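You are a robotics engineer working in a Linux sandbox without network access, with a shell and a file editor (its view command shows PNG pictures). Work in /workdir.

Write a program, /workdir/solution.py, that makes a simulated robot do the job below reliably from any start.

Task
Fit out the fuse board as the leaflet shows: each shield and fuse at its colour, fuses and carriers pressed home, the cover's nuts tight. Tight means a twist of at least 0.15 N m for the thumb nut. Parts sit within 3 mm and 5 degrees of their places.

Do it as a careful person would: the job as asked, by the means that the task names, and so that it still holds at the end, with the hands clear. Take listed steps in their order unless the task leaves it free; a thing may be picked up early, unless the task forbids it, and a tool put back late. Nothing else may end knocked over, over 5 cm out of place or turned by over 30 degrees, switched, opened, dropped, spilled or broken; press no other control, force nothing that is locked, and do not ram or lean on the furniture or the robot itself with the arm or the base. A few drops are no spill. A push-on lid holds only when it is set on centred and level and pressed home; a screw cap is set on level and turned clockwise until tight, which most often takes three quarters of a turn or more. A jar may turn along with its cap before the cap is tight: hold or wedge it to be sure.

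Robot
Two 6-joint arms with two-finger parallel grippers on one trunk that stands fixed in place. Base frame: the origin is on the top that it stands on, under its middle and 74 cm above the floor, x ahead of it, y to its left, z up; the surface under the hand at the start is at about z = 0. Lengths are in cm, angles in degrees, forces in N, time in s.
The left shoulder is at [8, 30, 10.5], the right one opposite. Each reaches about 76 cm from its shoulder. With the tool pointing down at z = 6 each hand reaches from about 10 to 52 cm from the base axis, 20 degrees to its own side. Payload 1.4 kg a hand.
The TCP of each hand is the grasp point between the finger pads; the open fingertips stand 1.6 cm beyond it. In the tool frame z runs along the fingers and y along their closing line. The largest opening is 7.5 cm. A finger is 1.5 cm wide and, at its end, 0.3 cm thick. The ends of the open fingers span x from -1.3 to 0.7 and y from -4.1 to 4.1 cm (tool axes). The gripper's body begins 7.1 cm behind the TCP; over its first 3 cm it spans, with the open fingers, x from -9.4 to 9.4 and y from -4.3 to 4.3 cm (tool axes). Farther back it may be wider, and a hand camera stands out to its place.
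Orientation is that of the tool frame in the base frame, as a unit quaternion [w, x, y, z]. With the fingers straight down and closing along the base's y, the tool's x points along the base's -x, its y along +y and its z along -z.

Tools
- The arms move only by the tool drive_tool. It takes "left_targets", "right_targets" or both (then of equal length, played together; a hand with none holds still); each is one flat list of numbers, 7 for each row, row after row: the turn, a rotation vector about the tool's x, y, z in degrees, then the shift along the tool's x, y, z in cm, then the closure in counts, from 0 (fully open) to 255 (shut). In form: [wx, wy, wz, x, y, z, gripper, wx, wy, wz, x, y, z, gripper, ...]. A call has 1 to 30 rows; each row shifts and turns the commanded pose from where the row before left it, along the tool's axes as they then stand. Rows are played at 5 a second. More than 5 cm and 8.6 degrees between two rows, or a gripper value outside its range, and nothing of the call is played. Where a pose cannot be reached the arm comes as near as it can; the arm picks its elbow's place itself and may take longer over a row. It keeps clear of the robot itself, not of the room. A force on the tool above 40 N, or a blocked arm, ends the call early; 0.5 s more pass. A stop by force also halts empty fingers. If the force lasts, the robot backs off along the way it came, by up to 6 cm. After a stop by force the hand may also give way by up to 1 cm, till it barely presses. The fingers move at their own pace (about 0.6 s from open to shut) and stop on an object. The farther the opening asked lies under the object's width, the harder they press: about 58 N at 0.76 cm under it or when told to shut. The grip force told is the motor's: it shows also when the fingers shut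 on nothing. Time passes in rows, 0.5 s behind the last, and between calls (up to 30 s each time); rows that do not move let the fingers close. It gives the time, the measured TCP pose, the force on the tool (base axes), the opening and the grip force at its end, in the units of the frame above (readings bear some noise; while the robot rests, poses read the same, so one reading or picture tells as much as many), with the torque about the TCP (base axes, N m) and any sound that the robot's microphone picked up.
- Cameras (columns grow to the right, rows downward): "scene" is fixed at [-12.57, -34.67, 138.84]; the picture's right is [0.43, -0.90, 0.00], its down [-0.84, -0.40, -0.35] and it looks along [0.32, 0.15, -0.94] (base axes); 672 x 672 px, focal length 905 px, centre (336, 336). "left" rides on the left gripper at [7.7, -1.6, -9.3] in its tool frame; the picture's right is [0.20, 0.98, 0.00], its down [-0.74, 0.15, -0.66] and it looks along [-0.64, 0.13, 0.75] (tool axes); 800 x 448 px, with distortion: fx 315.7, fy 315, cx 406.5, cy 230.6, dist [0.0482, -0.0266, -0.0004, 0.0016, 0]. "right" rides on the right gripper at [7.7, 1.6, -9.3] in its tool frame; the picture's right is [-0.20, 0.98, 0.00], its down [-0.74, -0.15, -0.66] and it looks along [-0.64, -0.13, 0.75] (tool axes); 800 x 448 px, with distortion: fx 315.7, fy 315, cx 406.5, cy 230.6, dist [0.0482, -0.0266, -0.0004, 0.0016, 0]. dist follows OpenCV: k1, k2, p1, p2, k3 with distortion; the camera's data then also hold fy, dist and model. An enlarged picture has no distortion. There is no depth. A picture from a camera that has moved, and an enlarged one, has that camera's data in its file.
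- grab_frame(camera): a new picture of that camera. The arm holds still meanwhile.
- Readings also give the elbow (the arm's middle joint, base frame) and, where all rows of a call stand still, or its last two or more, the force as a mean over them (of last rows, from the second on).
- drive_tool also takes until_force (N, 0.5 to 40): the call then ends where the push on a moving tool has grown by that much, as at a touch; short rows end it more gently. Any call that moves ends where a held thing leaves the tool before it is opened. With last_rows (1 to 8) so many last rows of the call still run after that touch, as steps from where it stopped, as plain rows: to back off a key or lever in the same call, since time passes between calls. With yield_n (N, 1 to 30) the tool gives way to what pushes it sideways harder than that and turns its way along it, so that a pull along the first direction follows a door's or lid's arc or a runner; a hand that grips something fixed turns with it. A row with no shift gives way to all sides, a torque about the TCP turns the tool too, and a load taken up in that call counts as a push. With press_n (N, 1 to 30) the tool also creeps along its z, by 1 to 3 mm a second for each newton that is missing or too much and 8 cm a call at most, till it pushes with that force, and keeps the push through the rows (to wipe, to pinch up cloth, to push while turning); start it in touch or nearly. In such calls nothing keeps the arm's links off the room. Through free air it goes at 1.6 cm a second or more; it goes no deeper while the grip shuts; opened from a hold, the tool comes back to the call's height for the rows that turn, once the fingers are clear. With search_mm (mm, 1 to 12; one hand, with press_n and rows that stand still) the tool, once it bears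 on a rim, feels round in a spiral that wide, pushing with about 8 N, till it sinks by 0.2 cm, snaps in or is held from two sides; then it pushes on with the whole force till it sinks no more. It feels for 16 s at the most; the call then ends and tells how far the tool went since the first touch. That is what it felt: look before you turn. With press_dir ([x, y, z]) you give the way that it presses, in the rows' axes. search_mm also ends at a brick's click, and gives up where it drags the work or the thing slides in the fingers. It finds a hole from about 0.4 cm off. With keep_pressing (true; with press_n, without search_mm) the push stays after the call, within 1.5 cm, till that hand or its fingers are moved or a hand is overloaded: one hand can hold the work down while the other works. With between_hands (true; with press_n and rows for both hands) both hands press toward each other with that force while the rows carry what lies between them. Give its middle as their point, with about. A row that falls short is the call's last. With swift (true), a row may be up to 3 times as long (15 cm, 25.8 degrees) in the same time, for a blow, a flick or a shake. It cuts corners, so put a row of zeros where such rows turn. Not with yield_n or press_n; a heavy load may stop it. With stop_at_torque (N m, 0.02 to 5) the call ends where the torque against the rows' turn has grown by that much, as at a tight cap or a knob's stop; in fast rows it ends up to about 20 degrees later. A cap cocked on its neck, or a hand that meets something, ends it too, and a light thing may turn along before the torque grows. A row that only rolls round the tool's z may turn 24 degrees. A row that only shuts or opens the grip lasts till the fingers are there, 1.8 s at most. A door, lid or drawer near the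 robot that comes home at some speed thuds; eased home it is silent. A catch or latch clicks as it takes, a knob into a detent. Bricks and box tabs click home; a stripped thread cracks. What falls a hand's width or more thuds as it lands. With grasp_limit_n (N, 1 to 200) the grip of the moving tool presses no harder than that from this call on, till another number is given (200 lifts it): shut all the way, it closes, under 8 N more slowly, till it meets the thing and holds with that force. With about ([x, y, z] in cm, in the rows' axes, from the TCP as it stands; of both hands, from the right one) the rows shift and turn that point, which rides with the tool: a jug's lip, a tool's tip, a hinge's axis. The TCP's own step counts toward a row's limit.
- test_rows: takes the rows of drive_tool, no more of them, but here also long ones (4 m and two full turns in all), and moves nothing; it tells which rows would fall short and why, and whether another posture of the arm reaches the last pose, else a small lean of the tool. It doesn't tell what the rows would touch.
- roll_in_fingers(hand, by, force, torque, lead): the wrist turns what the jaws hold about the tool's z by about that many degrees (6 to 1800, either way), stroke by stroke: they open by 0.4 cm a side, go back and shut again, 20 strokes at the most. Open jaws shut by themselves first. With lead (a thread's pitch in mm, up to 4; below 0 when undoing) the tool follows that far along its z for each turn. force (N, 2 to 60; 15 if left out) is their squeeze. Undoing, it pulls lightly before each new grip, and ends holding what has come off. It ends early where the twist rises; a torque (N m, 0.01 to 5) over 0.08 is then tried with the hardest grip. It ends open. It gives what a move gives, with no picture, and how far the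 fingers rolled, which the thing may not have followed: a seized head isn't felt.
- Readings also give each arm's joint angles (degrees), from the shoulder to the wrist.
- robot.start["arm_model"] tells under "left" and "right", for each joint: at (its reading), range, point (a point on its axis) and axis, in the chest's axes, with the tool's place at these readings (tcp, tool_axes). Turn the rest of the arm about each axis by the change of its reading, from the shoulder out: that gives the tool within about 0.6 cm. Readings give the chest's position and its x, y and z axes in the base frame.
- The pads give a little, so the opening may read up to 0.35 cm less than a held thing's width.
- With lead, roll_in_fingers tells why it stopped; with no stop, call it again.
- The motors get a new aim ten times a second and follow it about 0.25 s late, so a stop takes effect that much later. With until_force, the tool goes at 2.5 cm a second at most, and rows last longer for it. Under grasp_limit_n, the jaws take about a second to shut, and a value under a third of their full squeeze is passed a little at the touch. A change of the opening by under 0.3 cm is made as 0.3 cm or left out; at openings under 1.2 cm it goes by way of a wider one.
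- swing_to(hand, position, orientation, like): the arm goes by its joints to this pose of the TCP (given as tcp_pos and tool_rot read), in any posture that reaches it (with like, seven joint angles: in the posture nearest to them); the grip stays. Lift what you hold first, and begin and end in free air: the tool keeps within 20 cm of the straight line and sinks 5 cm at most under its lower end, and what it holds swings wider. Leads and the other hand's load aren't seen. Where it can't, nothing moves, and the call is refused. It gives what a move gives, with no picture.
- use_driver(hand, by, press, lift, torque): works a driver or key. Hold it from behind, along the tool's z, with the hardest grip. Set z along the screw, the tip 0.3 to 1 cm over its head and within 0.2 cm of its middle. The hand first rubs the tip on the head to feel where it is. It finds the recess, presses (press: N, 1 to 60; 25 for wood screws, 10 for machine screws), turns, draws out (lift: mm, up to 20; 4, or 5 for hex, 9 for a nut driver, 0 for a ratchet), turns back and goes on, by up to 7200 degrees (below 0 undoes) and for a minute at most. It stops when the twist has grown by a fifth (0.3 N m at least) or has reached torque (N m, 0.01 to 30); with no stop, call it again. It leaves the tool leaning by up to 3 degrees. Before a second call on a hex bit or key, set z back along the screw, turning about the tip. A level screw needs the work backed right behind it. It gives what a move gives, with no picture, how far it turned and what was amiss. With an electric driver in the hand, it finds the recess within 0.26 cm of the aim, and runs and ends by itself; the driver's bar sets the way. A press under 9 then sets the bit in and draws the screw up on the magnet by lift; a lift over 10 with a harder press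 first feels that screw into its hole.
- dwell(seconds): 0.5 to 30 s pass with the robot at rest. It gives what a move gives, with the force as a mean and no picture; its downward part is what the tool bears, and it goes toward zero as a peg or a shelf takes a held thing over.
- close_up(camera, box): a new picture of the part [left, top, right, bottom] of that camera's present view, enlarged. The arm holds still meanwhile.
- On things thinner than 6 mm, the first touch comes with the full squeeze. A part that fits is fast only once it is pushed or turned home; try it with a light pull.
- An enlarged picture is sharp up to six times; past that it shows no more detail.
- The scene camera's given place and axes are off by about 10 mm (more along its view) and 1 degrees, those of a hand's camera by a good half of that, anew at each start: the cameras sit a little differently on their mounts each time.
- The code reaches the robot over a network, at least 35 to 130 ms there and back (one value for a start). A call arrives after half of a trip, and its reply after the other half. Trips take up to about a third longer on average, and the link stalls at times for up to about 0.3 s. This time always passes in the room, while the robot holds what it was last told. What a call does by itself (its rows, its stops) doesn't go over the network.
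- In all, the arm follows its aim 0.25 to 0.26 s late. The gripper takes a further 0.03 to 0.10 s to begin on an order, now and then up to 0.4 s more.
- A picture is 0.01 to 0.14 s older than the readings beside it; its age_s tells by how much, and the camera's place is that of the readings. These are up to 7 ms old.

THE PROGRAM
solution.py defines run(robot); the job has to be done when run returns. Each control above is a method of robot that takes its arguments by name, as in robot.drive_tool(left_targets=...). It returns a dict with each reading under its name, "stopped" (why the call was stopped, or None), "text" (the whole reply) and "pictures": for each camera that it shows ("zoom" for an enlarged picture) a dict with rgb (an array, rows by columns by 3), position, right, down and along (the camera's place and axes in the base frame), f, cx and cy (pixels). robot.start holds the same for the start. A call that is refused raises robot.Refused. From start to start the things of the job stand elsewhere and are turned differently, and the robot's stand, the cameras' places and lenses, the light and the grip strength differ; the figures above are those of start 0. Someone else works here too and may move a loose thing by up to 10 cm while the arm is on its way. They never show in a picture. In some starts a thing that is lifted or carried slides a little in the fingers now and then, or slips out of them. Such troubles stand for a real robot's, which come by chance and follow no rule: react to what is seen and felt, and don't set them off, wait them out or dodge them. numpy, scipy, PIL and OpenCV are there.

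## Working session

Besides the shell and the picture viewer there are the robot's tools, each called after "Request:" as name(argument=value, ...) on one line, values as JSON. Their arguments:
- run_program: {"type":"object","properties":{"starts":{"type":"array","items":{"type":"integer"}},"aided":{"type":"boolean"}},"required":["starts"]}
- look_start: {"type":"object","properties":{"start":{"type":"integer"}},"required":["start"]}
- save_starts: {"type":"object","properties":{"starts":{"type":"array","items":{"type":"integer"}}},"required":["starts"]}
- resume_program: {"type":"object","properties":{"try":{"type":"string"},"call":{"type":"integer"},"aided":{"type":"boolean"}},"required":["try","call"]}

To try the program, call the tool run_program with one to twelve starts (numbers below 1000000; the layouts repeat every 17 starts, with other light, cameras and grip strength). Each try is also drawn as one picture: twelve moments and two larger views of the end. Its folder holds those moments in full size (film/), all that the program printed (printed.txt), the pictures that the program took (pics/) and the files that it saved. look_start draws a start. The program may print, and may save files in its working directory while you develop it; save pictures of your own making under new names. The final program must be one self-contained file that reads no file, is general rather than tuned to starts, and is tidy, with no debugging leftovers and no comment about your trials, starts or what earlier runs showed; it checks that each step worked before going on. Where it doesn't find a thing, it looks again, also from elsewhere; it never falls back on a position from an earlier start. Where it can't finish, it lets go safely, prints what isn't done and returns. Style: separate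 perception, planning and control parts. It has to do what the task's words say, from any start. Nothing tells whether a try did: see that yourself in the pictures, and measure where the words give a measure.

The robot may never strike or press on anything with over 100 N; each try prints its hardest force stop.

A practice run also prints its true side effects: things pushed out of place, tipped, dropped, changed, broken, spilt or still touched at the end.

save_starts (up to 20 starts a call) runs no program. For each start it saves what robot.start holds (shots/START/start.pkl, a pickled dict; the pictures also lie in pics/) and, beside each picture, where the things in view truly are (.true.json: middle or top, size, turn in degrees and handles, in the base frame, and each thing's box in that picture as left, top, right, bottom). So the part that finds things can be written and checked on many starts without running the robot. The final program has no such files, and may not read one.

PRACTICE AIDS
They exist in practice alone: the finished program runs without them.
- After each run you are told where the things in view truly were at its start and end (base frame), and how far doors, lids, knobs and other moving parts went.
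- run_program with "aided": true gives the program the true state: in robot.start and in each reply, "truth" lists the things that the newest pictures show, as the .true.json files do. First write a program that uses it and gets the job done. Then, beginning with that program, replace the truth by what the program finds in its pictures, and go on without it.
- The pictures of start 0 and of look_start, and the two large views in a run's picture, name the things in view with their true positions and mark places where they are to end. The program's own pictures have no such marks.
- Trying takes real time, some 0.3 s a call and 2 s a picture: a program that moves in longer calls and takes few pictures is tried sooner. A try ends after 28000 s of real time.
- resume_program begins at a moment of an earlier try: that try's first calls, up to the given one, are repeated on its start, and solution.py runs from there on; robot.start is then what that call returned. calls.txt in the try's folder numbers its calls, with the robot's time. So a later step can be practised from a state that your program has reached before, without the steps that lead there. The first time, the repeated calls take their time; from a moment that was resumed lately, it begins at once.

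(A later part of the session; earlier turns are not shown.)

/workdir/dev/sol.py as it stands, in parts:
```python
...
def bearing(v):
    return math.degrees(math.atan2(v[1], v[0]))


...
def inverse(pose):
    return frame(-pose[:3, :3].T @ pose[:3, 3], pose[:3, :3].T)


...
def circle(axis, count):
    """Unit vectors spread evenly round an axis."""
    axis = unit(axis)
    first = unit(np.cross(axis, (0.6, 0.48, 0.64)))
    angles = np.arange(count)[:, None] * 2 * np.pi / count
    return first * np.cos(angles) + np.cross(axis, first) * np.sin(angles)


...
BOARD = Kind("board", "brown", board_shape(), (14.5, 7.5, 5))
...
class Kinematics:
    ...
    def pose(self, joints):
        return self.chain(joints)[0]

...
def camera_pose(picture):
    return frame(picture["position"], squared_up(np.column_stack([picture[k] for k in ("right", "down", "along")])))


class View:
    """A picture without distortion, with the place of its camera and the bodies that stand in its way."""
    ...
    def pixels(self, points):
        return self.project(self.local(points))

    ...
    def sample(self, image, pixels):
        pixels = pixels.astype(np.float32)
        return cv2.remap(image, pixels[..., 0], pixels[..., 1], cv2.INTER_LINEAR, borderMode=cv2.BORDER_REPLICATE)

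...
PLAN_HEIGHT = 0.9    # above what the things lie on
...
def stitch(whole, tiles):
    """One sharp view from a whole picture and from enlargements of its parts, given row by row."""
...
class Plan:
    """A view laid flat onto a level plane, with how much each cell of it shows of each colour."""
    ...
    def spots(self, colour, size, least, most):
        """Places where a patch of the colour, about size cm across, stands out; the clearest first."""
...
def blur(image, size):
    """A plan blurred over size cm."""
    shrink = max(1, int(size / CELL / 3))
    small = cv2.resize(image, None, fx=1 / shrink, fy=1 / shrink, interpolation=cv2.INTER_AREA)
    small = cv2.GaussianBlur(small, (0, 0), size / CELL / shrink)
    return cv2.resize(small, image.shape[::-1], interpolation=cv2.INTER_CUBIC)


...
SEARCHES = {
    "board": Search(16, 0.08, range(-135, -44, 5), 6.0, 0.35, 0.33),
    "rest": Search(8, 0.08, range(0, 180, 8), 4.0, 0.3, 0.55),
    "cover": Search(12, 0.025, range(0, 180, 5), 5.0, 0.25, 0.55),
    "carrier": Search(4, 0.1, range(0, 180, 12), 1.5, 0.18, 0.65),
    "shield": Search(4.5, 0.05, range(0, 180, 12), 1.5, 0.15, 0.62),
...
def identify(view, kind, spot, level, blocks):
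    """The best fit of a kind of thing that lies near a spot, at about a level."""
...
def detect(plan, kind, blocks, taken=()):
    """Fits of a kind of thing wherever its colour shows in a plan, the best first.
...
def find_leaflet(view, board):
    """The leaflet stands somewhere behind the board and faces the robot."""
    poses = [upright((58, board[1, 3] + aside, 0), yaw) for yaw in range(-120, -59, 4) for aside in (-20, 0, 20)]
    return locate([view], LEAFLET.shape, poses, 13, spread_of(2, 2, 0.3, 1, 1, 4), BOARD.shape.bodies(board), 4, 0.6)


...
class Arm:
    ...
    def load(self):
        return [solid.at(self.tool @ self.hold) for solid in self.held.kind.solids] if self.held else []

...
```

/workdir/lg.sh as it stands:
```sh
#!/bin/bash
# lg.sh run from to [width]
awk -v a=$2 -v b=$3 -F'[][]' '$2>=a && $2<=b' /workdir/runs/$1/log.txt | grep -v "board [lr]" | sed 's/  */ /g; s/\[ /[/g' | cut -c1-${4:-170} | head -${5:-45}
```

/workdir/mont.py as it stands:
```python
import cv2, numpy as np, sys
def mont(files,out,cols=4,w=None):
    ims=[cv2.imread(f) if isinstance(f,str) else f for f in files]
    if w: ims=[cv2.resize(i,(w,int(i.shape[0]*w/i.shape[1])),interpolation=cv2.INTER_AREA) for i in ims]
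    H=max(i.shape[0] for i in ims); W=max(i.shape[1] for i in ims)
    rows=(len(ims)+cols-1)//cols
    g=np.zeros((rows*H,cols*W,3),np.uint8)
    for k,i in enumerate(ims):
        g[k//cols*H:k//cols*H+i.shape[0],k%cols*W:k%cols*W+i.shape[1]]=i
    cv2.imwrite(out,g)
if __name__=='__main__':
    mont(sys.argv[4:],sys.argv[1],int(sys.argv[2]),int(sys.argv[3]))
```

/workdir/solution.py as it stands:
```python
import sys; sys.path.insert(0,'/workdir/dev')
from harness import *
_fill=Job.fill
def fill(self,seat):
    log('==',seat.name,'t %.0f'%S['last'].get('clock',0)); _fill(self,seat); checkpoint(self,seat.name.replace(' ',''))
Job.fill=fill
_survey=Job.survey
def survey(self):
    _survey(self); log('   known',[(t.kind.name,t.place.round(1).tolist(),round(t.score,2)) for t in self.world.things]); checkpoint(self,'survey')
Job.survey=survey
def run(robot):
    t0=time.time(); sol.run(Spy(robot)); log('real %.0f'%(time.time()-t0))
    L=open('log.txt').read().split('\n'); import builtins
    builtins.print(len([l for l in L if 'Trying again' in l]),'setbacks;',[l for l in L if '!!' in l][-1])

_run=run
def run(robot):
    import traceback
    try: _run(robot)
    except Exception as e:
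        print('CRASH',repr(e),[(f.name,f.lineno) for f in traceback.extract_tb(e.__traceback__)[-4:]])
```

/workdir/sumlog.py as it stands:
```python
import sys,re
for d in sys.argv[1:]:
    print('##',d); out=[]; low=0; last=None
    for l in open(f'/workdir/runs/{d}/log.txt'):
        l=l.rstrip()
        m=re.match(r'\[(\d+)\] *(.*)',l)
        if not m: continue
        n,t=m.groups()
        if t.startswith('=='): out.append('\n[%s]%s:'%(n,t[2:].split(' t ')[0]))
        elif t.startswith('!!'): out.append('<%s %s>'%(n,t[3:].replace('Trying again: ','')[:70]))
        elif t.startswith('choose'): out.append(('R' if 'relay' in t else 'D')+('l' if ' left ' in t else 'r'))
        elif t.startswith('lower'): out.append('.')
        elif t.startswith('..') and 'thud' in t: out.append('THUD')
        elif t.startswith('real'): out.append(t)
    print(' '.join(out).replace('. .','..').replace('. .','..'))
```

```bash
cd /workdir; python3 sumlog.py 044_start71 044_start74 044_start82 | cut -c1-260; ./lg.sh 044_start74 590 650 170 50; grep -h "tighten\|strokes" runs/044_*/log.txt | sed "s/np.float64//g; s/'|'/|/g" | cut -c1-330; ls runs/044_start83 runs/044_start83/pics | head -50 | tr '\n' ' '
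```

```text
## 044_start71

[56] white shield: Dr . 
[106] blue shield: Dr . 
[155] red shield: Rl . Dr Dr . 
[256] green shield: Dr . 
[306] white fuse: Dr .. 
[378] blue fuse: Dr <388 the blue fuse has gone> Dr .. 
[469] red fuse: Rl . Dr .. 
[584] green fuse: Dr .. 
[660] white carrier: Dr . 
[713] blue carrier: Dr . 
[766] red carrier: Dr . 
[810] green carrier: Dr . 
[864] cover: Dr . 
[917] left nut: Dr <921 the nut isn't where it was> Dr <926 the nut isn't where it was> Dr <931 the nut isn't where it was> Dr <936 the nut isn't where it was> Dr <941 the nut isn't where it was> Dr .. 
[1156] right nut: Dr <1161 the nut isn't where it was> Dr .. <1390 The fuse board is fitted out.> real 1351
## 044_start74

[56] white shield: Dl . 
[102] blue shield: Dl . 
[150] red shield: Dl . 
[200] green shield: Dl .. 
[256] white fuse: Dr .. 
[335] blue fuse: Dr .. 
[416] red fuse: Rl .. Rl .. Rl .. Rl .. Rl .. Rl .. <644 Stopped: the red fuse couldn't be fitted> <648 Not done: red fuse, green fuse, white carrier, blue carrier, red carri> real 477
## 044_start82

[56] white shield: Rl Rl . Dl . 
[143] blue shield: Dl . 
[189] red shield: Dl . 
[243] green shield: Dl Rl . Dl . 
[326] white fuse: Dl .. 
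[404] blue fuse: Dl .. 
[486] red fuse: Dl .. 
[565] green fuse: Rl Rl . 
[670] white carrier: Dl . 
[722] blue carrier: Dl . 
[767] red carrier: Dl . 
[821] green carrier: Dl .......... 
[994] cover: Dl . 
[1063] left nut: Dl .. 
[1242] right nut: Dl .. <1434 The fuse board is fitted out.> real 1351
[591] lower 1.80 z 1.92 F [-0.9 0.2 6.6] w 4.48
[593] shut z 2.81 F [-0.04 -0.72 0. ] w 2.77
[595] held l 0.86 [19.56 -0.69 2.3 ] slope 0.6 yaw -160.0 grip [0.27 0.07 1.59 -0. -0.12 0. ] w 2.77
[602] observe 0.0s 
[603] held l 0.86 [20.51 -0.24 6.22] slope 0.2 yaw -0.1 grip [0.28 0.07 1.59 -0. -0.12 0. ] w 2.77
[607] lower 1.32 z 2.75 F [0.6 -1. 5.1] w 2.77
[614] choose red fuse [19.89 -0.27 1.16] left cost 0.0 open 4.5 skew 0 lean 0 relay
[617] observe 0.1s 
[618] thing l 0.92 [20.4 0.01 0.41] slope 0.0 yaw -179.8 
[621] thing l 0.93 [20.4 -0.1 0.44] slope 0.0 yaw -179.7 
[626] lower 1.61 z 1.73 F [-0.2 -1. 6.9] w 4.48
[628] shut z 2.69 F [0.29 0.35 -0.35] w 2.77
[630] held l 0.88 [20.4 -0.21 2.48] slope 0.6 yaw -179.8 grip [-0.26 -0.07 1.54 -0.06 0. 180. ] w 2.77
[637] observe 0.0s 
[638] held l 0.75 [19.75 -0.76 6.93] slope 0.6 yaw 20.1 grip [-0.26 -0.08 1.54 -0.06 0. 180. ] w 2.77
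[642] lower 1.39 z 2.76 F [-0.4 1.2 4.4] w 2.77
[644] !! Stopped: the red fuse couldn't be fitted
[648] !! Not done: red fuse, green fuse, white carrier, blue carrier, red carrier, green carrier, cover, left nut, right nut
[648] real 477
[1100]    strokes [0.04, 0.04, 0.06, 0.04, 0.02, 0.03, 0.05, 0.02, 0.04, 0.0, 0.05, 0.05, 0.03, 0.08, 0.02, 0.04, 0.06, 0.02, 0.18]
[1151]    tighten 0.18 -> [|, |, 0.05, 0.06, 0.05, 0.2, 0.23, 0.28, 0.39, 0.38, |, |, |, 0.29, 0.3, 0.21, 0.19, 0.04, -0.04, 0.09, 0.25, |, 0.28, 0.28, 0.27, 0.2, 0.12, 0.03, -0.01, 0.2, |, |, 0.37, 0.31, 0.27, 0.21, 0.1, 0.04, -0.02, 0.22] True
[1370]    strokes [0.04, 0.02, 0.08, 0.02, 0.02, 0.06, 0.05, 0.04, 0.03, 0.07, 0.03, 0.01, 0.01, 0.03, 0.04, 0.04, 0.05, 0.01, 0.12, 0.0]
[1384]    tighten -0.03 -> [|, |, |, 0.08, -0.07, 0.08, 0.27, 0.29, 0.3, 0.38, 0.44] True
[1230]    strokes [0.06, 0.08, 0.01, 0.04, 0.08, 0.06, -0.01, 0.03, 0.01, 0.03, 0.03, 0.07, 0.03, 0.04, 0.05, 0.04, 0.04, 0.03, 0.02, 0.03, 0.04, 0.03]
[1237]    tighten 0.03 -> [|, 0.22, 0.26, 0.35, 0.44] True
[1413]    strokes [0.05, 0.01, 0.07, 0.07, 0.01, 0.05, 0.04, 0.07, 0.05, 0.04, 0.03, -0.01, 0.06, 0.01, 0.03, 0.08, 0.03, 0.08, 0.13]
[1427]    tighten 0.13 -> [|, |, |, 0.03, -0.01, 0.2, 0.24, 0.3, 0.32, 0.4, 0.41] True
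runs/044_start83: calls.txt film film.png log.txt pics printed.txt solution.py  runs/044_start83/pics: 000_left.json 000_left.png 000_right.json 000_right.png 000_scene.json 000_scene.png 005_zoom.json 005_zoom.png 007_zoom.json 007_zoom.png 009_zoom.json 009_zoom.png 014_zoom.json 014_zoom.png 016_zoom.json 016_zoom.png 018_zoom.json 018_zoom.png 019_scene.json 019_scene.png 020_zoom.json 020_zoom.png 021_zoom.json 021_zoom.png 022_zoom.json 022_zoom.png 023_zoom.json 023_zoom.png 024_zoom.json 024_zoom.png 025_zoom.json 025_zoom.png 026_zoom.json 026_zoom.png 027_zoom.json 027_zoom.png 028_zoom.json 028_zoom.png 032_scene.json 032_scene.png 
```

```bash
cd /workdir && for r in 044_start71 044_start74 044_start82; do echo $r; grep -v "board [lr]\|observe\|thing " runs/$r/log.txt | grep -A3 "choose .* fuse" | grep -v "^--" | sed 's/  */ /g; s/\[ /[/g' | awk '/choose/{printf "\n%s %s %s %s %s ",$1,$3,$4,$7,$(NF-1)} /lower/{printf "| lower %s z %s ",$3,$5} /shut/{printf "| %s shut z %s ",$1,$4} /held/{i=index($0,"grip"); printf "| %s", substr($0,i,24)}'; echo; done; python3 mont.py v/a.png 2 672 runs/044_start83/pics/019_scene.png runs/044_start83/pics/032_scene.png
```

```text
044_start71

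[306] white fuse 0.32] 0 | lower 1.48 z 1.60 | [320] shut z 2.02 | grip [0.02 -0.01 1.62 0.
[378] blue fuse 0.52] 0 
[393] blue fuse 0.52] 10 | lower 1.37 z 1.59 | [411] shut z 1.94 | grip [-0.11 0.02 1.47 15
[473] red fuse 1.9 15 | [486] shut z 3.28 | lower 0.66 z 1.84 
[504] red fuse 0.5 0 | lower 1.67 z 1.79 | [524] shut z 2.43 | grip [0.06 -0.02 1.55 0.
[584] green fuse 0.84] 0 | lower 1.49 z 1.61 | [601] shut z 2.45 | grip [0.07 -0.02 1.56 -0
044_start74

[260] white fuse 0.32] 10 | lower 1.61 z 1.82 | [277] shut z 2.10 | grip [-0.19 0.01 1.53 15
[338] blue fuse 0.52] 0 | lower 1.65 z 1.77 | [357] shut z 2.29 | grip [0.03 -0. 1.58 0. 0
[416] red fuse 0.63] 0 | lower 1.44 z 1.56 | [435] shut z 2.22 | lower 1.20 z 2.39 
[460] red fuse 1.04] 0 | lower 1.61 z 1.73 | [476] shut z 2.62 | grip [-0.34 -0.04 1.53 0
[498] red fuse 1.22] 0 | lower 1.78 z 1.90 | [514] shut z 2.85 | grip [0.24 0.06 1.57 -0.
[536] red fuse 1.08] 0 | lower 1.63 z 1.75 | [552] shut z 2.41 | grip [0.01 -0.03 1.44 0.
[577] red fuse 1.08] 0 | lower 1.80 z 1.92 | [593] shut z 2.81 | grip [0.27 0.07 1.59 -0.
[614] red fuse 1.16] 0 | lower 1.61 z 1.73 | [628] shut z 2.69 | grip [-0.26 -0.07 1.54 -
044_start82

[60] red fuse 1.63] 0 | [81] shut z 3.00 | grip [0.06 -0. 1.4 -0. -| grip [0.08 0. 1.4 -0. -0
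[249] white fuse 1.32] 0 | [261] shut z 3.10 | grip [-0.02 -0.03 1.95 0| grip [-0.05 -0.03 1.95 -
[326] white fuse 0.08] 0 | lower 1.40 z 1.52 | [346] shut z 1.76 | grip [-0.05 -0.01 1.52 -
[409] blue fuse 0.52] 0 | lower 1.51 z 1.63 | [427] shut z 2.13 | grip [0.13 -0.01 1.54 -0
[486] red fuse 0.81] 0 | lower 1.69 z 1.81 | [504] shut z 2.43 | grip [0.03 0.01 1.53 -0.
[565] green fuse 1.24] 14 
[573] green fuse 1.53] 27 | [587] shut z 2.75 | grip [-0.04 0.03 1.39 -0| grip [-0.04 0.02 1.39 -0
```

View /workdir/v/a.png

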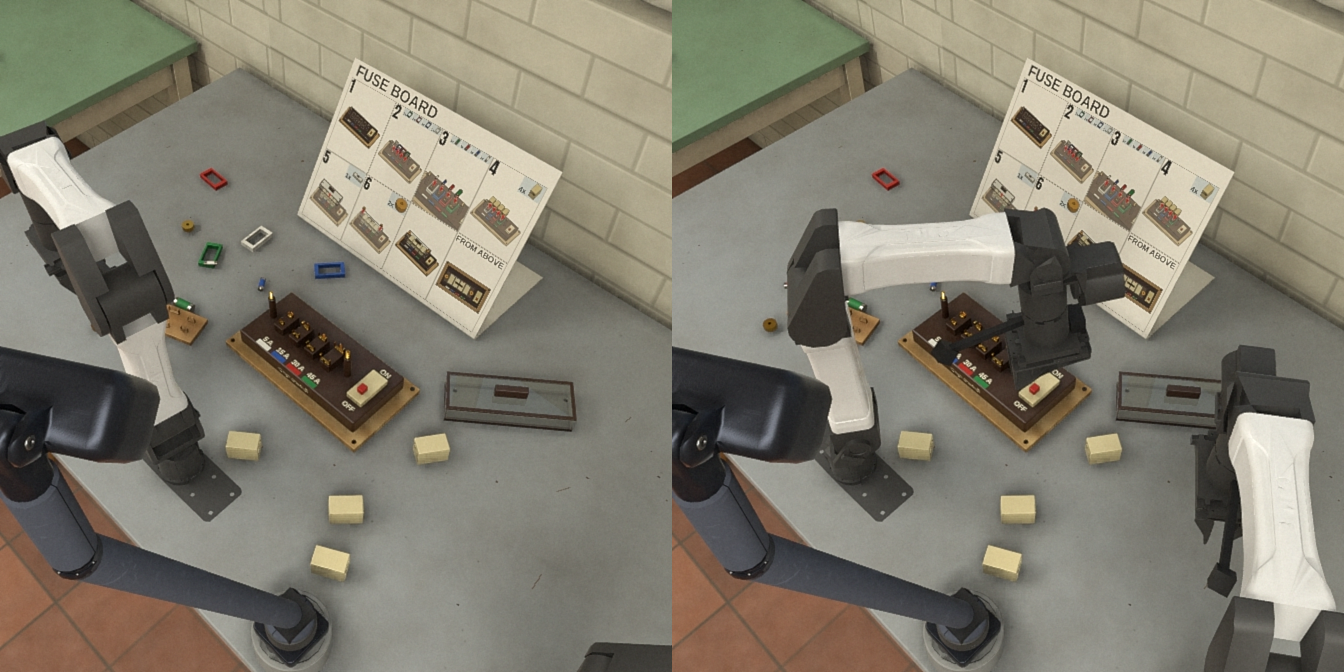

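```bash
cd /workdir && cat dev/data.py | head -40; cat build.py; cat > dev/e_20.py <<'E'
def run(robot):
    print(robot.start['left_tcp_pos'],robot.start['left_joint angles'],robot.start['left_ft_force'])
    for k in range(3):
        r=robot.dwell(seconds=0.5); print(r['left_tcp_pos'],r['left_joint angles'],r['left_ft_force'])
    r=robot.drive_tool(left_targets=[0,0,0,0,0,0,255]*3,grasp_limit_n=40); print(r['left_tcp_pos'],r['left_joint angles'],r['left_ft_force'])
    for k in range(2):
        r=robot.dwell(seconds=0.5); print(r['left_tcp_pos'],r['left_joint angles'],r['left_ft_force'])
E
cp dev/e_20.py solution.py; sed -n 620,630p runs/044_start74/calls.txt
```

```text
import sys,glob,json,pickle,time; sys.path.insert(0,'/workdir/dev'); sys.path.insert(0,'/workdir')
from sol import *
from mont import mont
np.set_printoptions(precision=2,suppress=True,linewidth=200)
def log(k):
    f=glob.glob('/workdir/runs/010_start9/log.pkl' if k==9 else f'/workdir/runs/01[12]_start{k+17}/log.pkl')[0]; return pickle.load(open(f,'rb'))
def truth(k):
    th={}
    for f in glob.glob(f'/workdir/shots/{k}/**/*.true.json',recursive=True):
        j=json.load(open(f)); j=j if isinstance(j,list) else j.get('things',j)
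        for t in j: th[(t['name'],round(t['centre'][0]),round(t['centre'][1]))]=t
    return list(th.values())
def mosaic(tiles):
    rgb=np.vstack([np.hstack([tiles[3*i+j]['rgb'] for i in range(3)]) for j in range(3)]); p=tiles[0]
    return View(rgb,p['f'],(p['cx'],p['cy']),camera_pose(p))
def draw(im,view,shape,pose,col=(255,0,255),blocks=(),r=1):
    for u in view.pixels(carry(pose,view.contour(shape,pose,blocks).points)): cv2.circle(im,tuple(u.round().astype(int).tolist()),r,col,-1)
    return im
def bgr(view): return view.smooth.clip(0,255).astype(np.uint8)[...,::-1].copy()
import glob,sys
parts=sorted(glob.glob('/workdir/src/*.py'))
text='\n'.join(open(p).read().rstrip('\n')+'\n' for p in parts)
open('/workdir/dev/sol.py','w').write(text)
if len(sys.argv)>1:
    if sys.argv[1]=='final': open('/workdir/solution.py','w').write(text)
    else: open('/workdir/solution.py','w').write("import sys; sys.path.insert(0,'/workdir/dev')\n"+open(f'/workdir/dev/{sys.argv[1]}.py').read()+'''
_run=run
def run(robot):
    import traceback
    try: _run(robot)
    except Exception as e:
        print('CRASH',repr(e),[(f.name,f.lineno) for f in traceback.extract_tb(e.__traceback__)[-4:]])
''')
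620 705.9 s drive_tool
621 706.0 s close_up
622 707.6 s drive_tool
623 708.6 s drive_tool
624 709.6 s drive_tool
625 710.8 s drive_tool
626 712.0 s drive_tool
627 713.2 s drive_tool
628 715.0 s drive_tool
629 716.3 s drive_tool
630 716.4 s close_up
```

Request:
resume_program(try="044_start74", call=627)

```text
start 74: the program ran to its end; ended at 721 s after 6 calls; force stops 0; side effects: fuse link is still touched; picture: runs/045_start74/film.png
truly, at the start (base frame, cm): white fuse shield middle [50.1, 15.2, 0.5], turned -68.0 degrees; blue fuse shield middle [44.6, 1.8, 0.5], turned -57.0 degrees; red fuse shield middle [48.4, 21.8, 0.5], turned -75.0 degrees; green fuse shield middle [37.2, 11.3, 0.5], turned -101.0 degrees; fuse cover middle [36.7, -43.3, 2.6], turned 91.0 degrees; white cartridge fuse middle [14.0, -1.4, 0.3], turned -25.0 degrees; blue cartridge fuse middle [21.0, -4.9, 0.5], turned -61.0 degrees; red cartridge fuse middle [31.1, 14.2, 0.6], turned 95.0 degrees; green cartridge fuse middle [30.2, 9.7, 1.4], turned -96.0 degrees; fuse carrier middle [19.4, -11.3, 1.6], turned 149.0 degrees; fuse carrier middle [20.9, -35.2, 1.6], turned 37.0 degrees; fuse carrier middle [12.7, -48.5, 1.6], turned 27.0 degrees; thumb nut middle [29.7, 27.1, 0.7], turned 83.0 degrees; thumb nut middle [17.2, 30.2, 0.7], turned -15.0 degrees; fuse rest middle [26.0, 15.0, 1.2], turned -90.0 degrees; fuse board leaflet middle [59.5, -16.8, 13.3], turned -90.0 degrees
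truly, at the end (base frame, cm): white fuse shield middle [32.6, -4.9, 4.7], turned -90.0 degrees; blue fuse shield middle [32.5, -8.4, 4.7], turned -90.0 degrees; red fuse shield middle [32.5, -11.6, 4.7], turned -90.0 degrees; green fuse shield middle [32.6, -15.1, 4.7], turned -90.0 degrees; fuse cover middle [36.7, -43.3, 2.6], turned 91.0 degrees; red cartridge fuse middle [20.2, 0.0, 0.8], turned 1.0 degrees; green cartridge fuse middle [30.2, 9.7, 1.4], turned -96.0 degrees; fuse carrier middle [19.4, -11.3, 1.6], turned 149.0 degrees; fuse carrier middle [20.9, -35.2, 1.6], turned 37.0 degrees; fuse carrier middle [27.4, -43.0, 1.6], turned -35.0 degrees; fuse carrier middle [12.7, -48.5, 1.6], turned 27.0 degrees; thumb nut middle [29.7, 27.1, 0.7], turned 83.0 degrees; fuse rest middle [26.0, 15.0, 1.2], turned -90.0 degrees; fuse board leaflet middle [59.5, -16.8, 13.3], turned -90.0 degrees
[19.93, 0.24, 2.72] [56.9, 20.9, 0.0, 102.9, 56.5, 86.7, 56.5] [0.0, 0.7, -1.4]
[19.94, 0.23, 2.73] [56.9, 20.9, 0.0, 102.9, 56.5, 86.7, 56.5] [-0.1, 1.0, -1.1]
[19.94, 0.22, 2.74] [56.9, 20.9, 0.0, 102.9, 56.5, 86.7, 56.5] [0.4, 0.2, -0.9]
[19.94, 0.21, 2.75] [56.9, 20.9, 0.0, 102.9, 56.5, 86.7, 56.5] [-0.2, 0.6, -0.5]
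[19.96, 0.04, 3.05] [57.1, 20.5, 0.0, 102.6, 56.6, 86.9, 56.5] [-0.6, -0.2, -0.2]
[19.96, 0.04, 3.05] [57.1, 20.5, 0.0, 102.6, 56.6, 86.9, 56.5] [-0.7, -0.8, 0.4]
[19.96, 0.04, 3.05] [57.1, 20.5, 0.0, 102.6, 56.6, 86.9, 56.5] [0.6, -0.3, -0.9]
```

```bash
cd /workdir && cat > dev/t_board.py <<'E'
from data import *
def pic(f):
    j=json.load(open(f+'.json')); j['rgb']=cv2.imread(f+'.png')[...,::-1]; return j
def scene_views(run):
    out=[]
    fs=sorted(f[:-4] for f in glob.glob(f'/workdir/runs/{run}/pics/*.png'))
    for i,f in enumerate(fs):
        if f.endswith('scene') and not f.endswith('000_scene') and len(out)<2 and i+9<len(fs):
            t=[pic(x) for x in fs[i+1:i+10]]; out.append(stitch(pic(f),[t[0:3],t[3:6],t[6:9]]))
    return out
if __name__=='__main__':
    for v in scene_views('044_start83'):
        plan=Plan(v,3.5); s=SEARCHES['board']
        print(plan.spots('brown',s.size,0.0,8)); 
        share=(plan.colours['brown']*plan.shown).astype(np.float32); r=blur(share,.35*16)-blur(share,.9*16); print(r.max())
        print(np.exp(v.sample(v.log,v.pixels(np.array([[32.5,30,4.2],[36,22,4.2],[28,36,4.2],[20,10,0],[45,20,0]]))[None])[0])-8)
        for spot in plan.spots('brown',s.size,0.0,3): f=identify(v,BOARD,spot,3.5-PLAN_HEIGHT,[]); print(f.score,f.pose[:3,3])
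        cv2.imwrite('/workdir/v/a.png',(share*255).astype(np.uint8)[::-1,::-1]); break
E
python3 build.py; cd dev; python3 t_board.py; cd ..; ./lg.sh 044_start71 917 950 150 30; python3 mont.py v/b.png 3 530 runs/044_start71/dbg/092[01]_* runs/044_start71/dbg/092[56]_* runs/044_start71/dbg/094[56]_*
```

```text
[[ 30.6  30.8   3.5]
 [ 59.   23.8   3.5]
 [ 46.8  -0.4   3.5]
 [ 45.4  72.2   3.5]
 [ 67.6  43.4   3.5]
 [ 67.2 -68.4   3.5]]
0.42199486
[[ 61.37  46.7   36.92]
 [ 65.97  51.97  45.68]
 [ 56.68  39.77  29.22]
 [110.62 110.34 103.01]
 [133.12 133.46 125.56]]
0.9157569141193596 [31.08 30.58  0.36]
0.18725566849100858 [56.66 28.86 -1.16]
0.14799846035411857 [47.36  2.98  0.46]
[917] seated r 0.75 [32.4 -29.87 8.29] slope 0.7 yaw 90.2 
[917] >> seated cover [0.09 0.01 -0.07 -0.49 -0.02 -0.04] [([32.5, -30.0, 8.3], 90.0, 0, [5.7, 10.9])]
[917] checkpoint cover
[917] == left nut t 0
[917] choose nut [31.05 12.22 0.7 ] right cost 0.7 open 3.7 skew 0 lean 0 direct
[920] observe 0.0s nut [31.0, 12.2, 0.7] 0.20
[921] thing r 0.24 [30.92 12.2 -0.22] slope 1.7 yaw -8.0 
[921] !! Trying again: the nut isn't where it was
[922] choose nut [26.48 15.37 0.7 ] right cost 1.1 open 3.7 skew 0 lean 0 direct
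[925] observe 0.0s nut [26.5, 15.4, 0.7] 0.20; nut [31.0, 12.2, 0.7] 0.94
[926] thing r 0.18 [27.15 14.9 0.33] slope 1.5 yaw -2.3 
[926] !! Trying again: the nut isn't where it was
[927] choose nut [30.97 12.17 0.7 ] right cost 0.7 open 3.7 skew 0 lean 0 direct
[930] observe 0.0s nut [26.4, 15.4, 0.7] 0.88; nut [31.0, 12.2, 0.7] 0.20
[931] thing r 0.17 [31.61 11.62 0.62] slope 0.6 yaw -8.3 
[931] !! Trying again: the nut isn't where it was
[932] choose nut [26.4 15.37 0.7 ] right cost 1.1 open 3.7 skew 0 lean 0 direct
[935] observe 0.0s nut [26.4, 15.4, 0.7] 0.20; nut [31.0, 12.2, 0.7] 0.94
[936] thing r 0.18 [27.17 14.89 0.32] slope 1.4 yaw -2.1 
[936] !! Trying again: the nut isn't where it was
[937] choose nut [30.99 12.15 0.7 ] right cost 0.7 open 3.7 skew 0 lean 0 direct
[940] observe 0.0s nut [26.3, 15.4, 0.7] 0.82; nut [31.0, 12.2, 0.7] 0.20
[941] thing r 0.18 [31.51 11.69 0.54] slope 1.1 yaw -8.2 
[941] !! Trying again: the nut isn't where it was
[942] choose nut [26.35 15.41 0.7 ] right cost 1.1 open 3.7 skew 0 lean 0 direct
[945] observe 0.0s nut [31.0, 12.1, 0.7] 0.94
[946] thing r 0.94 [26.43 15.35 0.43] slope 1.5 yaw -2.4 
[948] thing r 0.93 [26.41 15.3 0.59] slope 1.1 yaw -2.5 
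[950] thing r 0.93 [26.41 15.32 0.63] slope 1.2 yaw -2.3 
```

View /workdir/v/b.png

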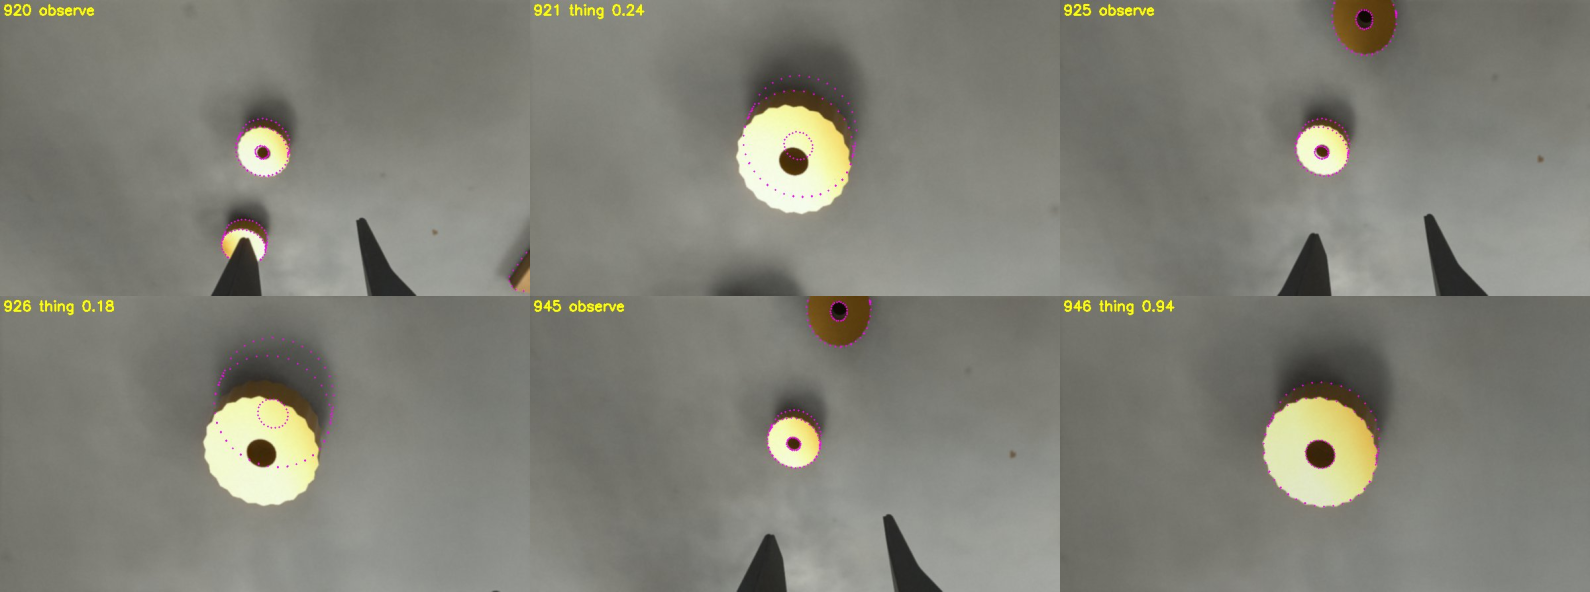

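```bash
cd /workdir && grep -n "POLE" src/*.py | head; grep -n -B3 -A3 "^POLE" src/*.py; python3 - <<'E'
import json,glob
seen={}
for f in sorted(glob.glob('/workdir/runs/*/pics/000_scene.json')):
    k=int(f.split('_start')[1].split('/')[0]); j=json.load(open(f)); seen[k]=[round(x) for x in j['position']]+[round(j['f'])]
for k in sorted(seen,key=lambda k:(k%17,k)): print(k%17,k,seen[k],end=' | ')
E
cat src/24_kinematics.py | sed -n 1,82p
```

```text
src/24_kinematics.py:82:POLE = [Solid.rod((0, 0, 0), (0, 0, 12), 6.0), Solid.rod((0, 0, 0), (0, 0, 60), 3.2)]
src/38_scout.py:26:        view.blocks = POLE + [body for arm in self.arms
src/40_planning.py:152:        return self.world.fixtures() + POLE + [body for arm in self.arms for body in arm.kin.stand()]
src/40_planning.py:191:        return [body for body in POLE + [arm.kin.stand()[1] for arm in self.arms]
src/24_kinematics.py-79-        return [Solid.rod(start - unit(end - start) * 3, end + unit(end - start) * 4, size) for start, end, size in ends]
src/24_kinematics.py-80-
src/24_kinematics.py-81-
src/24_kinematics.py:82:POLE = [Solid.rod((0, 0, 0), (0, 0, 12), 6.0), Solid.rod((0, 0, 0), (0, 0, 60), 3.2)]
0 0 [-13, -35, 139, 905] | 0 17 [-8, -31, 141, 894] | 0 51 [-9, -44, 138, 900] | 1 18 [-53, 45, 45, 605] | 1 35 [4, -39, 119, 680] | 2 2 [-1, 4, 110, 806] | 2 19 [-16, 8, 105, 740] | 3 20 [-11, -25, 153, 832] | 3 71 [1, -22, 120, 551] | 4 4 [-1, 14, 107, 843] | 4 21 [5, 6, 111, 827] | 4 38 [-16, -36, 138, 901] | 5 22 [-3, -28, 119, 590] | 5 39 [-17, -11, 150, 784] | 5 56 [-3, -36, 118, 592] | 6 23 [-10, 19, 138, 923] | 6 74 [3, 10, 107, 697] | 7 24 [-21, -28, 148, 815] | 7 41 [-15, -22, 150, 812] | 8 25 [-11, -19, 147, 923] | 8 42 [-31, 83, 111, 923] | 9 9 [-27, 82, 41, 693] | 9 43 [2, -19, 112, 707] | 9 60 [-5, -31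, 145, 923] | 10 27 [-20, 32, 94, 868] | 10 44 [16, -100, 90, 626] | 11 28 [-25, -39, 89, 806] | 11 62 [6, 121, 51, 711] | 12 29 [-5, -59, 86, 664] | 13 30 [-18, -21, 112, 606] | 14 31 [-15, 44, 140, 923] | 14 48 [6, 31, 111, 758] | 14 82 [-14, -9, 141, 897] | 15 15 [2, 24, 123, 593] | 15 32 [-22, -38, 94, 849] | 15 83 [-19, -26, 104, 794] | 16 16 [-8, 50, 94, 675] | 16 33 [-7, -8, 120, 643] | 
JOINTS = [0, 1, 3, 4, 5, 6]
STIFFNESS = np.radians([80, 80, 80, 10, 10, 10])    # N m for each degree that a joint trails its aim


class Kinematics:
    """The nominal chain of one arm, as robot.start tells it."""

    def __init__(self, start, side):
        model, chest = start["arm_model"][side], np.array(start["chest position"])
        self.home = np.array(model["at"])[JOINTS]
        self.limits = np.array(model["range"])[JOINTS]
        self.points = np.array(model["point"])[JOINTS] + chest
        self.axes = unit(np.array(model["axis"])[JOINTS])
        self.tool = frame(np.array(model["tcp"]) + chest, squared_up(np.array(model["tool_axes"]).T))
        self.foot = self.points[0] * (1, 1, 0)

    def chain(self, joints):
        """The tool's pose, and a point on and the direction of each joint's axis."""
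        rotation, shift, points, axes = np.eye(3), np.zeros(3), [], []
        for point, axis, angle in zip(self.points, self.axes, joints - self.home):
            points.append(rotation @ point + shift)
            axes.append(rotation @ axis)
            rotation = rotation @ turn(axis * angle)
            shift = points[-1] - rotation @ point
        return frame(shift, rotation) @ self.tool, np.array(points), np.array(axes)

    def pose(self, joints):
        return self.chain(joints)[0]

    def jacobian(self, joints, point=None):
        """The tool's pose, and how a point that rides on it shifts and turns with each joint."""
        pose, points, axes = self.chain(joints)
        lever = (pose[:3, 3] if point is None else point) - points
        return pose, np.vstack([np.radians(np.cross(axes, lever)).T, axes.T])

    def solve(self, pose, joints=None):
        """The joint angles for a pose, whatever their limits; None where the arm is too short."""
        if joints is None:
            azimuth = bearing(carry(pose, (-4.4, 0, -16.5)) - self.foot)
            roll = wrap(bearing(pose[:3, 1]) - 90 - azimuth)
            joints = np.array([azimuth * self.axes[0, 2], 25, 85, 70, 90, roll * self.axes[5, 2]])
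        for _ in range(16):
            now, jacobian = self.jacobian(joints)
            turning = np.degrees(cv2.Rodrigues(pose[:3, :3] @ now[:3, :3].T)[0].ravel())
            error = np.r_[pose[:3, 3] - now[:3, 3], turning]
            if np.abs(error).max() < 2e-3:
                return joints
            step = np.linalg.solve(jacobian.T @ jacobian + 1e-5 * np.eye(6), jacobian.T @ error)
            joints = joints + step * min(1, 30 / np.abs(step).max())
        return None

    def margin(self, joints):
        """Degrees to the nearest joint limit, counting a stretched elbow as one."""
        if joints is None:
            return -90.0
        return min((joints - self.limits[:, 0]).min(), (self.limits[:, 1] - joints).min(), joints[2] - 22)

    def loads(self, joints):
        """The arm's own weight as a torque on each joint, in rough units."""
        pose, points, axes = self.chain(joints)
        masses = [((points[1] + points[2]) / 2, 1.0, 1), ((points[2] + points[3]) / 2, 1.0, 2),
                  (points[4], 0.5, 3), ((points[5] + pose[:3, 3]) / 2, 0.7, 5)]
        loads = np.zeros(6)
        for place, mass, last in masses:
            loads[:last + 1] += mass * dot(np.cross(place - points, -Z), axes)[:last + 1] / 30
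        return loads


    def stand(self):
        """The arm's foot plate and column."""
        return [Solid.box(self.foot - (3.8, 10.3, 0), self.foot + (3.8, 10.3, 0.4)),
                Solid.rod(self.foot, self.foot + Z * 14, 4.6)]

    def links(self, joints):
        """Bodies round the upper arm, the forearm and the wrist."""
        points = self.chain(joints)[1]
        ends = [(points[1], points[2], 4.6), (points[2], points[3], 5.5), (points[3], points[5], 6.0)]
        return [Solid.rod(start - unit(end - start) * 3, end + unit(end - start) * 4, size) for start, end, size in ends]


POLE = [Solid.rod((0, 0, 0), (0, 0, 12), 6.0), Solid.rod((0, 0, 0), (0, 0, 60), 3.2)]
```

```bash
cd /workdir && cat > dev/t_pole.py <<'E'
from data import *
ims=[]
for k in (18,62,44,83,32,28):
    f=sorted(glob.glob(f'/workdir/runs/*_start{k}/pics/000_scene.png'))[-1]; j=json.load(open(f[:-4]+'.json')); im=cv2.imread(f)
    v=View(im,j['f'],(j['cx'],j['cy']),camera_pose(j))
    for z in range(0,80,5):
        for x,c in ((0,(255,0,255)),(-10,(0,255,255)),(-20,(0,255,0))):
            cv2.circle(im,tuple(v.pixels(np.array([x,0,z])).round().astype(int).tolist()),4 if z%20==0 else 2,c,-1)
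    ims.append(cv2.resize(im,(520,520)))
cv2.imwrite('/workdir/v/a.png',np.vstack([np.hstack(ims[:3]),np.hstack(ims[3:])]))
E
cd dev && python3 t_pole.py
```

```text
(no output)
```

View /workdir/v/a.png

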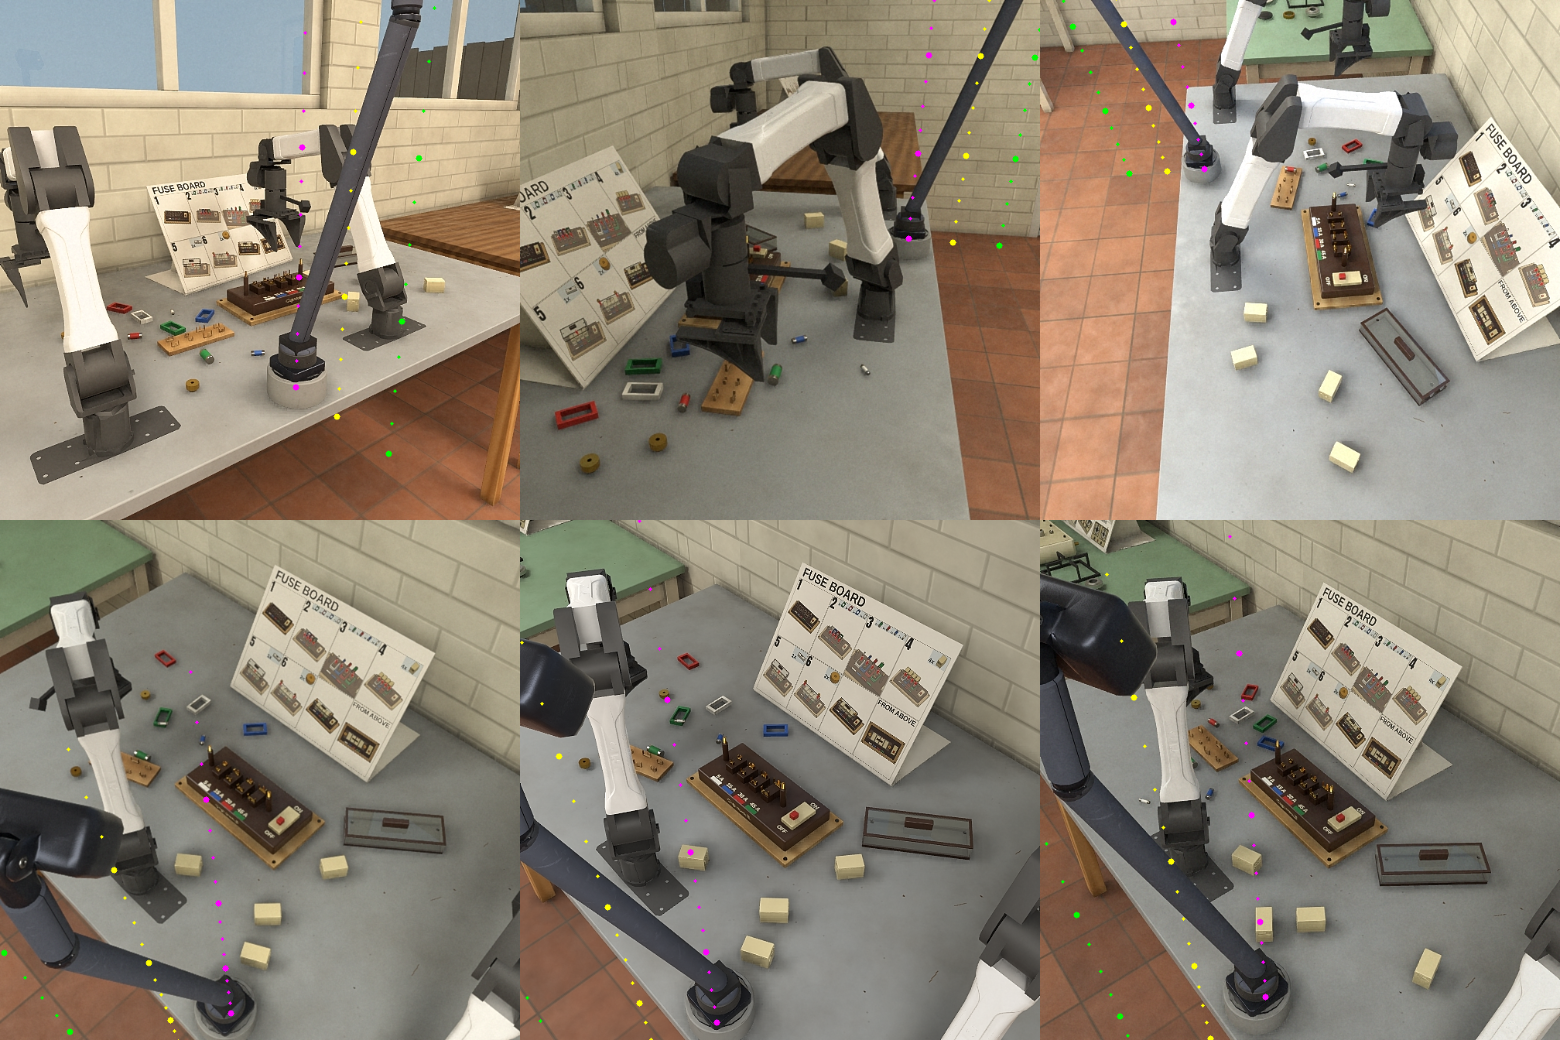

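```bash
cd /workdir && ./lg.sh 044_start82 767 994 130 90 | grep -v "thing\|observe"; cat > dev/t_leaf.py <<'E'
from t_board import *
import re
done=set()
for d in sorted(glob.glob('/workdir/runs/*_start*'),reverse=True):
    k=int(d.split('_start')[1]); 
    if k in done or len(glob.glob(d+'/pics/0[23]*zoom.png'))<14: continue
    done.add(k)
    try: vs=scene_views(os.path.basename(d))
    except Exception as e: continue
    if len(vs)<2: continue
    fs=[f for v in vs for f in detect(Plan(v,3.5),BOARD,[])]
    if not fs: print(k,'no board'); continue
    b=max(fs,key=lambda f:f.score); l=max((find_leaflet(v,b.pose) for v in vs),key=lambda f:f.score)
    rel=inverse(b.pose)@l.pose
    print('L%d'%(k%17),k,'board %.2f'%b.score,'leaflet %.2f'%l.score,rel[:3,3].round(1),'%.0f'%bearing(rel[:3,0]),flush=True)
E
sed -i '1a import os' dev/t_leaf.py; cd dev; timeout 500 python3 t_leaf.py | sort -V
```

```text
[767] seated l 0.66 [33.81 21.39 6.74] slope 0.8 yaw 89.4 
[767] >> seated carrier [0. -0.01 -0. 0.21 0.65 0.27] [([32.5, 21.7, 6.8], -90.0, 0, [5.2, 8.5])]
[767] checkpoint bluecarrier
[767] == red carrier t 0
[770] choose carrier [10.12 -2.89 1.59] left cost 2.5 open 6.2 skew 0 lean 25 direct
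[785] shut z 3.61 F [-0.05 -0.06 0.28] w 4.6
[787] held l 0.91 [10.03 -2.94 3.38] slope 0.4 yaw 13.9 grip [0.53 0.02 2.04 0.14 24.96 0.21] w 4.60
[794] held l 0.84 [33.57 17.97 10.59] slope 0.3 yaw 89.1 grip [0.53 0.03 2.09 0.42 25.02 0.34] w 4.60
[800] held l 0.86 [33.67 17.88 9.89] slope 0.6 yaw 89.2 grip [0.53 0.03 2.1 0.3 24.98 0.34] w 4.60
[814] lower 0.52 z 9.21 F [-1. 1.6 3.8] w 4.6
[815] press z 8.15 F [0.2 -1.68 23.94] w 4.6
[816] press z 8.68 F [-0.84 -0.55 2.16] w 4.6
[821] seated l 0.92 [33.78 17.83 6.93] slope 0.2 yaw 89.1 
[821] >> seated carrier [-0. -0.01 0.2 -0.05 0.56 -0.12] [([32.5, 18.3, 6.9], -90.0, 1, [5.2, 8.6])]
[821] checkpoint redcarrier
[821] == green carrier t 0
[824] choose carrier [21.7 -23.55 1.59] left cost 5.0 open 6.2 skew 0 lean 40 direct
[841] shut z 3.54 F [1.33 -1.37 0.94] w 4.6
[843] held l 0.87 [21.63 -23.66 2.32] slope 1.1 yaw 38.3 grip [0.91 -0.09 2.4 -1.92 40.32 -0.41] w 4.60
[849] held l 0.91 [33.62 14.62 10.93] slope 1.2 yaw 89.0 grip [0.89 -0.13 2.43 -0.68 39.3 -0.25] w 4.60
[854] held l 0.91 [33.73 14.53 10.02] slope 0.6 yaw 89.0 grip [0.89 -0.12 2.4 -0.61 39.48 -0.24] w 4.60
[862] lower 1.70 z 10.69 F [0.1 0.8 4.8] w 4.6
[867] held l 0.91 [33.72 14.39 9.57] slope 5.4 yaw 89.5 grip [0.8 -0.07 2.52 0.16 34.22 -0.07] w 4.60
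[873] held l 0.89 [33.69 14.41 10.04] slope 0.8 yaw 89.4 grip [0.78 -0.08 2.5 -0.38 33.45 -0.21] w 4.60
[886] lower 1.68 z 10.81 F [1.3 2.2 5.4] w 4.6
[892] lower 1.92 z 11.05 F [0. -0.3 3.4] w 4.6
[899] lower 1.88 z 11.01 F [0.4 0.2 2.9] w 4.6
[906] lower 1.92 z 11.05 F [-0.2 0.4 3.3] w 4.6
[911] held l 0.89 [33.73 14.37 9.81] slope 1.0 yaw 89.2 grip [0.76 -0.07 2.51 -0.47 32.77 -0.22] w 4.60
[917] held l 0.91 [33.72 14.51 10.04] slope 0.3 yaw 89.3 grip [0.76 -0.08 2.5 -0.73 32.57 -0.28] w 4.60
[927] lower 1.67 z 10.82 F [-2.2 0.9 3.1] w 4.6
[933] lower 1.97 z 11.12 F [0.7 -0.4 2.7] w 4.6
[940] lower 1.66 z 10.81 F [0.9 1.6 4.4] w 4.6
[947] lower 1.90 z 11.05 F [-1.1 1.1 4.4] w 4.6
[952] held l 0.88 [33.88 14.68 9.59] slope 1.0 yaw 89.2 grip [0.77 -0.08 2.5 -0.66 32.89 -0.26] w 4.60
[958] held l 0.91 [33.73 14.51 10.08] slope 0.8 yaw 89.3 grip [0.78 -0.09 2.49 -0.76 33.64 -0.29] w 4.60
[970] lower 0.52 z 9.68 F [0.1 0.8 4. ] w 4.6
[971] press z 8.56 F [0.14 0.33 25.52] w 4.6
[972] press z 9.24 F [-0.37 1.02 5.26] w 4.6
[977] seated l 0.79 [33.66 14.3 7.3 ] slope 1.0 yaw 89.3 
[977] >> seated carrier [-0.14 0. 0.55 0.89 0.09 0.24] [([32.5, 14.8, 7.2], 90.0, 3, [5.5, 9.0])]
[981] seated l 0.87 [33.69 14.37 7.37] slope 1.6 yaw 89.4 
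[981] >> seated carrier [-0.18 0. 0.65 -1.23 1. 0.11] [([32.5, 14.8, 7.2], 90.0, 3, [5.5, 9.0])]
[987] press z 9.69 F [-0.13 0.37 20.1 ] w 0.0
[988] press z 9.52 F [-0.7 0.64 24.77] w 0.0
[989] press z 9.81 F [0.91 -0.15 3.59] w 0.0
[994] seated l 0.70 [33.73 14.55 6.74] slope 2.7 yaw 87.8 
[994] >> seated carrier [-0. -0. 0.02 -2.12 -1.63 -1.44] [([32.5, 14.9, 6.8], 90.0, 0, [5.2, 8.4])]
[994] checkpoint greencarrier
[994] == cover t 0
[994] choose cover [40.94 -10.37 2.6 ] left cost 3.0 open 6.5 skew 0 lean 30 direct
L0 51 board 0.91 leaflet 0.83 [11.  29.1 -0.4] 11
L1 35 board 0.91 leaflet 0.77 [ 3.5 29.6  1.7] 9
L3 71 board 0.92 leaflet 0.96 [-7.6 30.8 -2.7] 2
L4 21 board 0.91 leaflet 0.80 [-7.9 30.3  0.9] -8
L4 38 board 0.92 leaflet 0.97 [-7.9 30.3  0.2] -8
L5 39 board 0.90 leaflet 0.84 [ 6.5 25.  -0.1] 1
L5 56 board 0.93 leaflet 0.97 [ 6.5 24.6  0.1] 1
L6 74 board 0.90 leaflet 0.71 [ 6.5 26.7  1.6] 0
L7 41 board 0.93 leaflet 0.83 [-2.2 26.9 -0.8] -15
L8 42 board 0.60 leaflet 0.97 [ 4.4 25.5 -0.8] 8
L9 43 board 0.91 leaflet 0.79 [13.2 30.2 -0.9] 14
L9 60 board 0.92 leaflet 0.78 [12.5 30.  -1.1] 15
L10 44 board 0.85 leaflet 0.97 [10.4 30.2  0.4] 7
L11 62 board 0.83 leaflet 0.65 [-12.7  22.3   2.2] -2
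L13 30 board 0.83 leaflet 0.77 [ 8.  25.3  1.8] -17
L14 48 board 0.89 leaflet 0.82 [12.8 27.8 -0.8] -6
L14 82 board 0.89 leaflet 0.96 [12.3 27.5  0.1] -5
L15 83 board 0.92 leaflet 0.97 [-4.9 31.7 -0.2] 0
```

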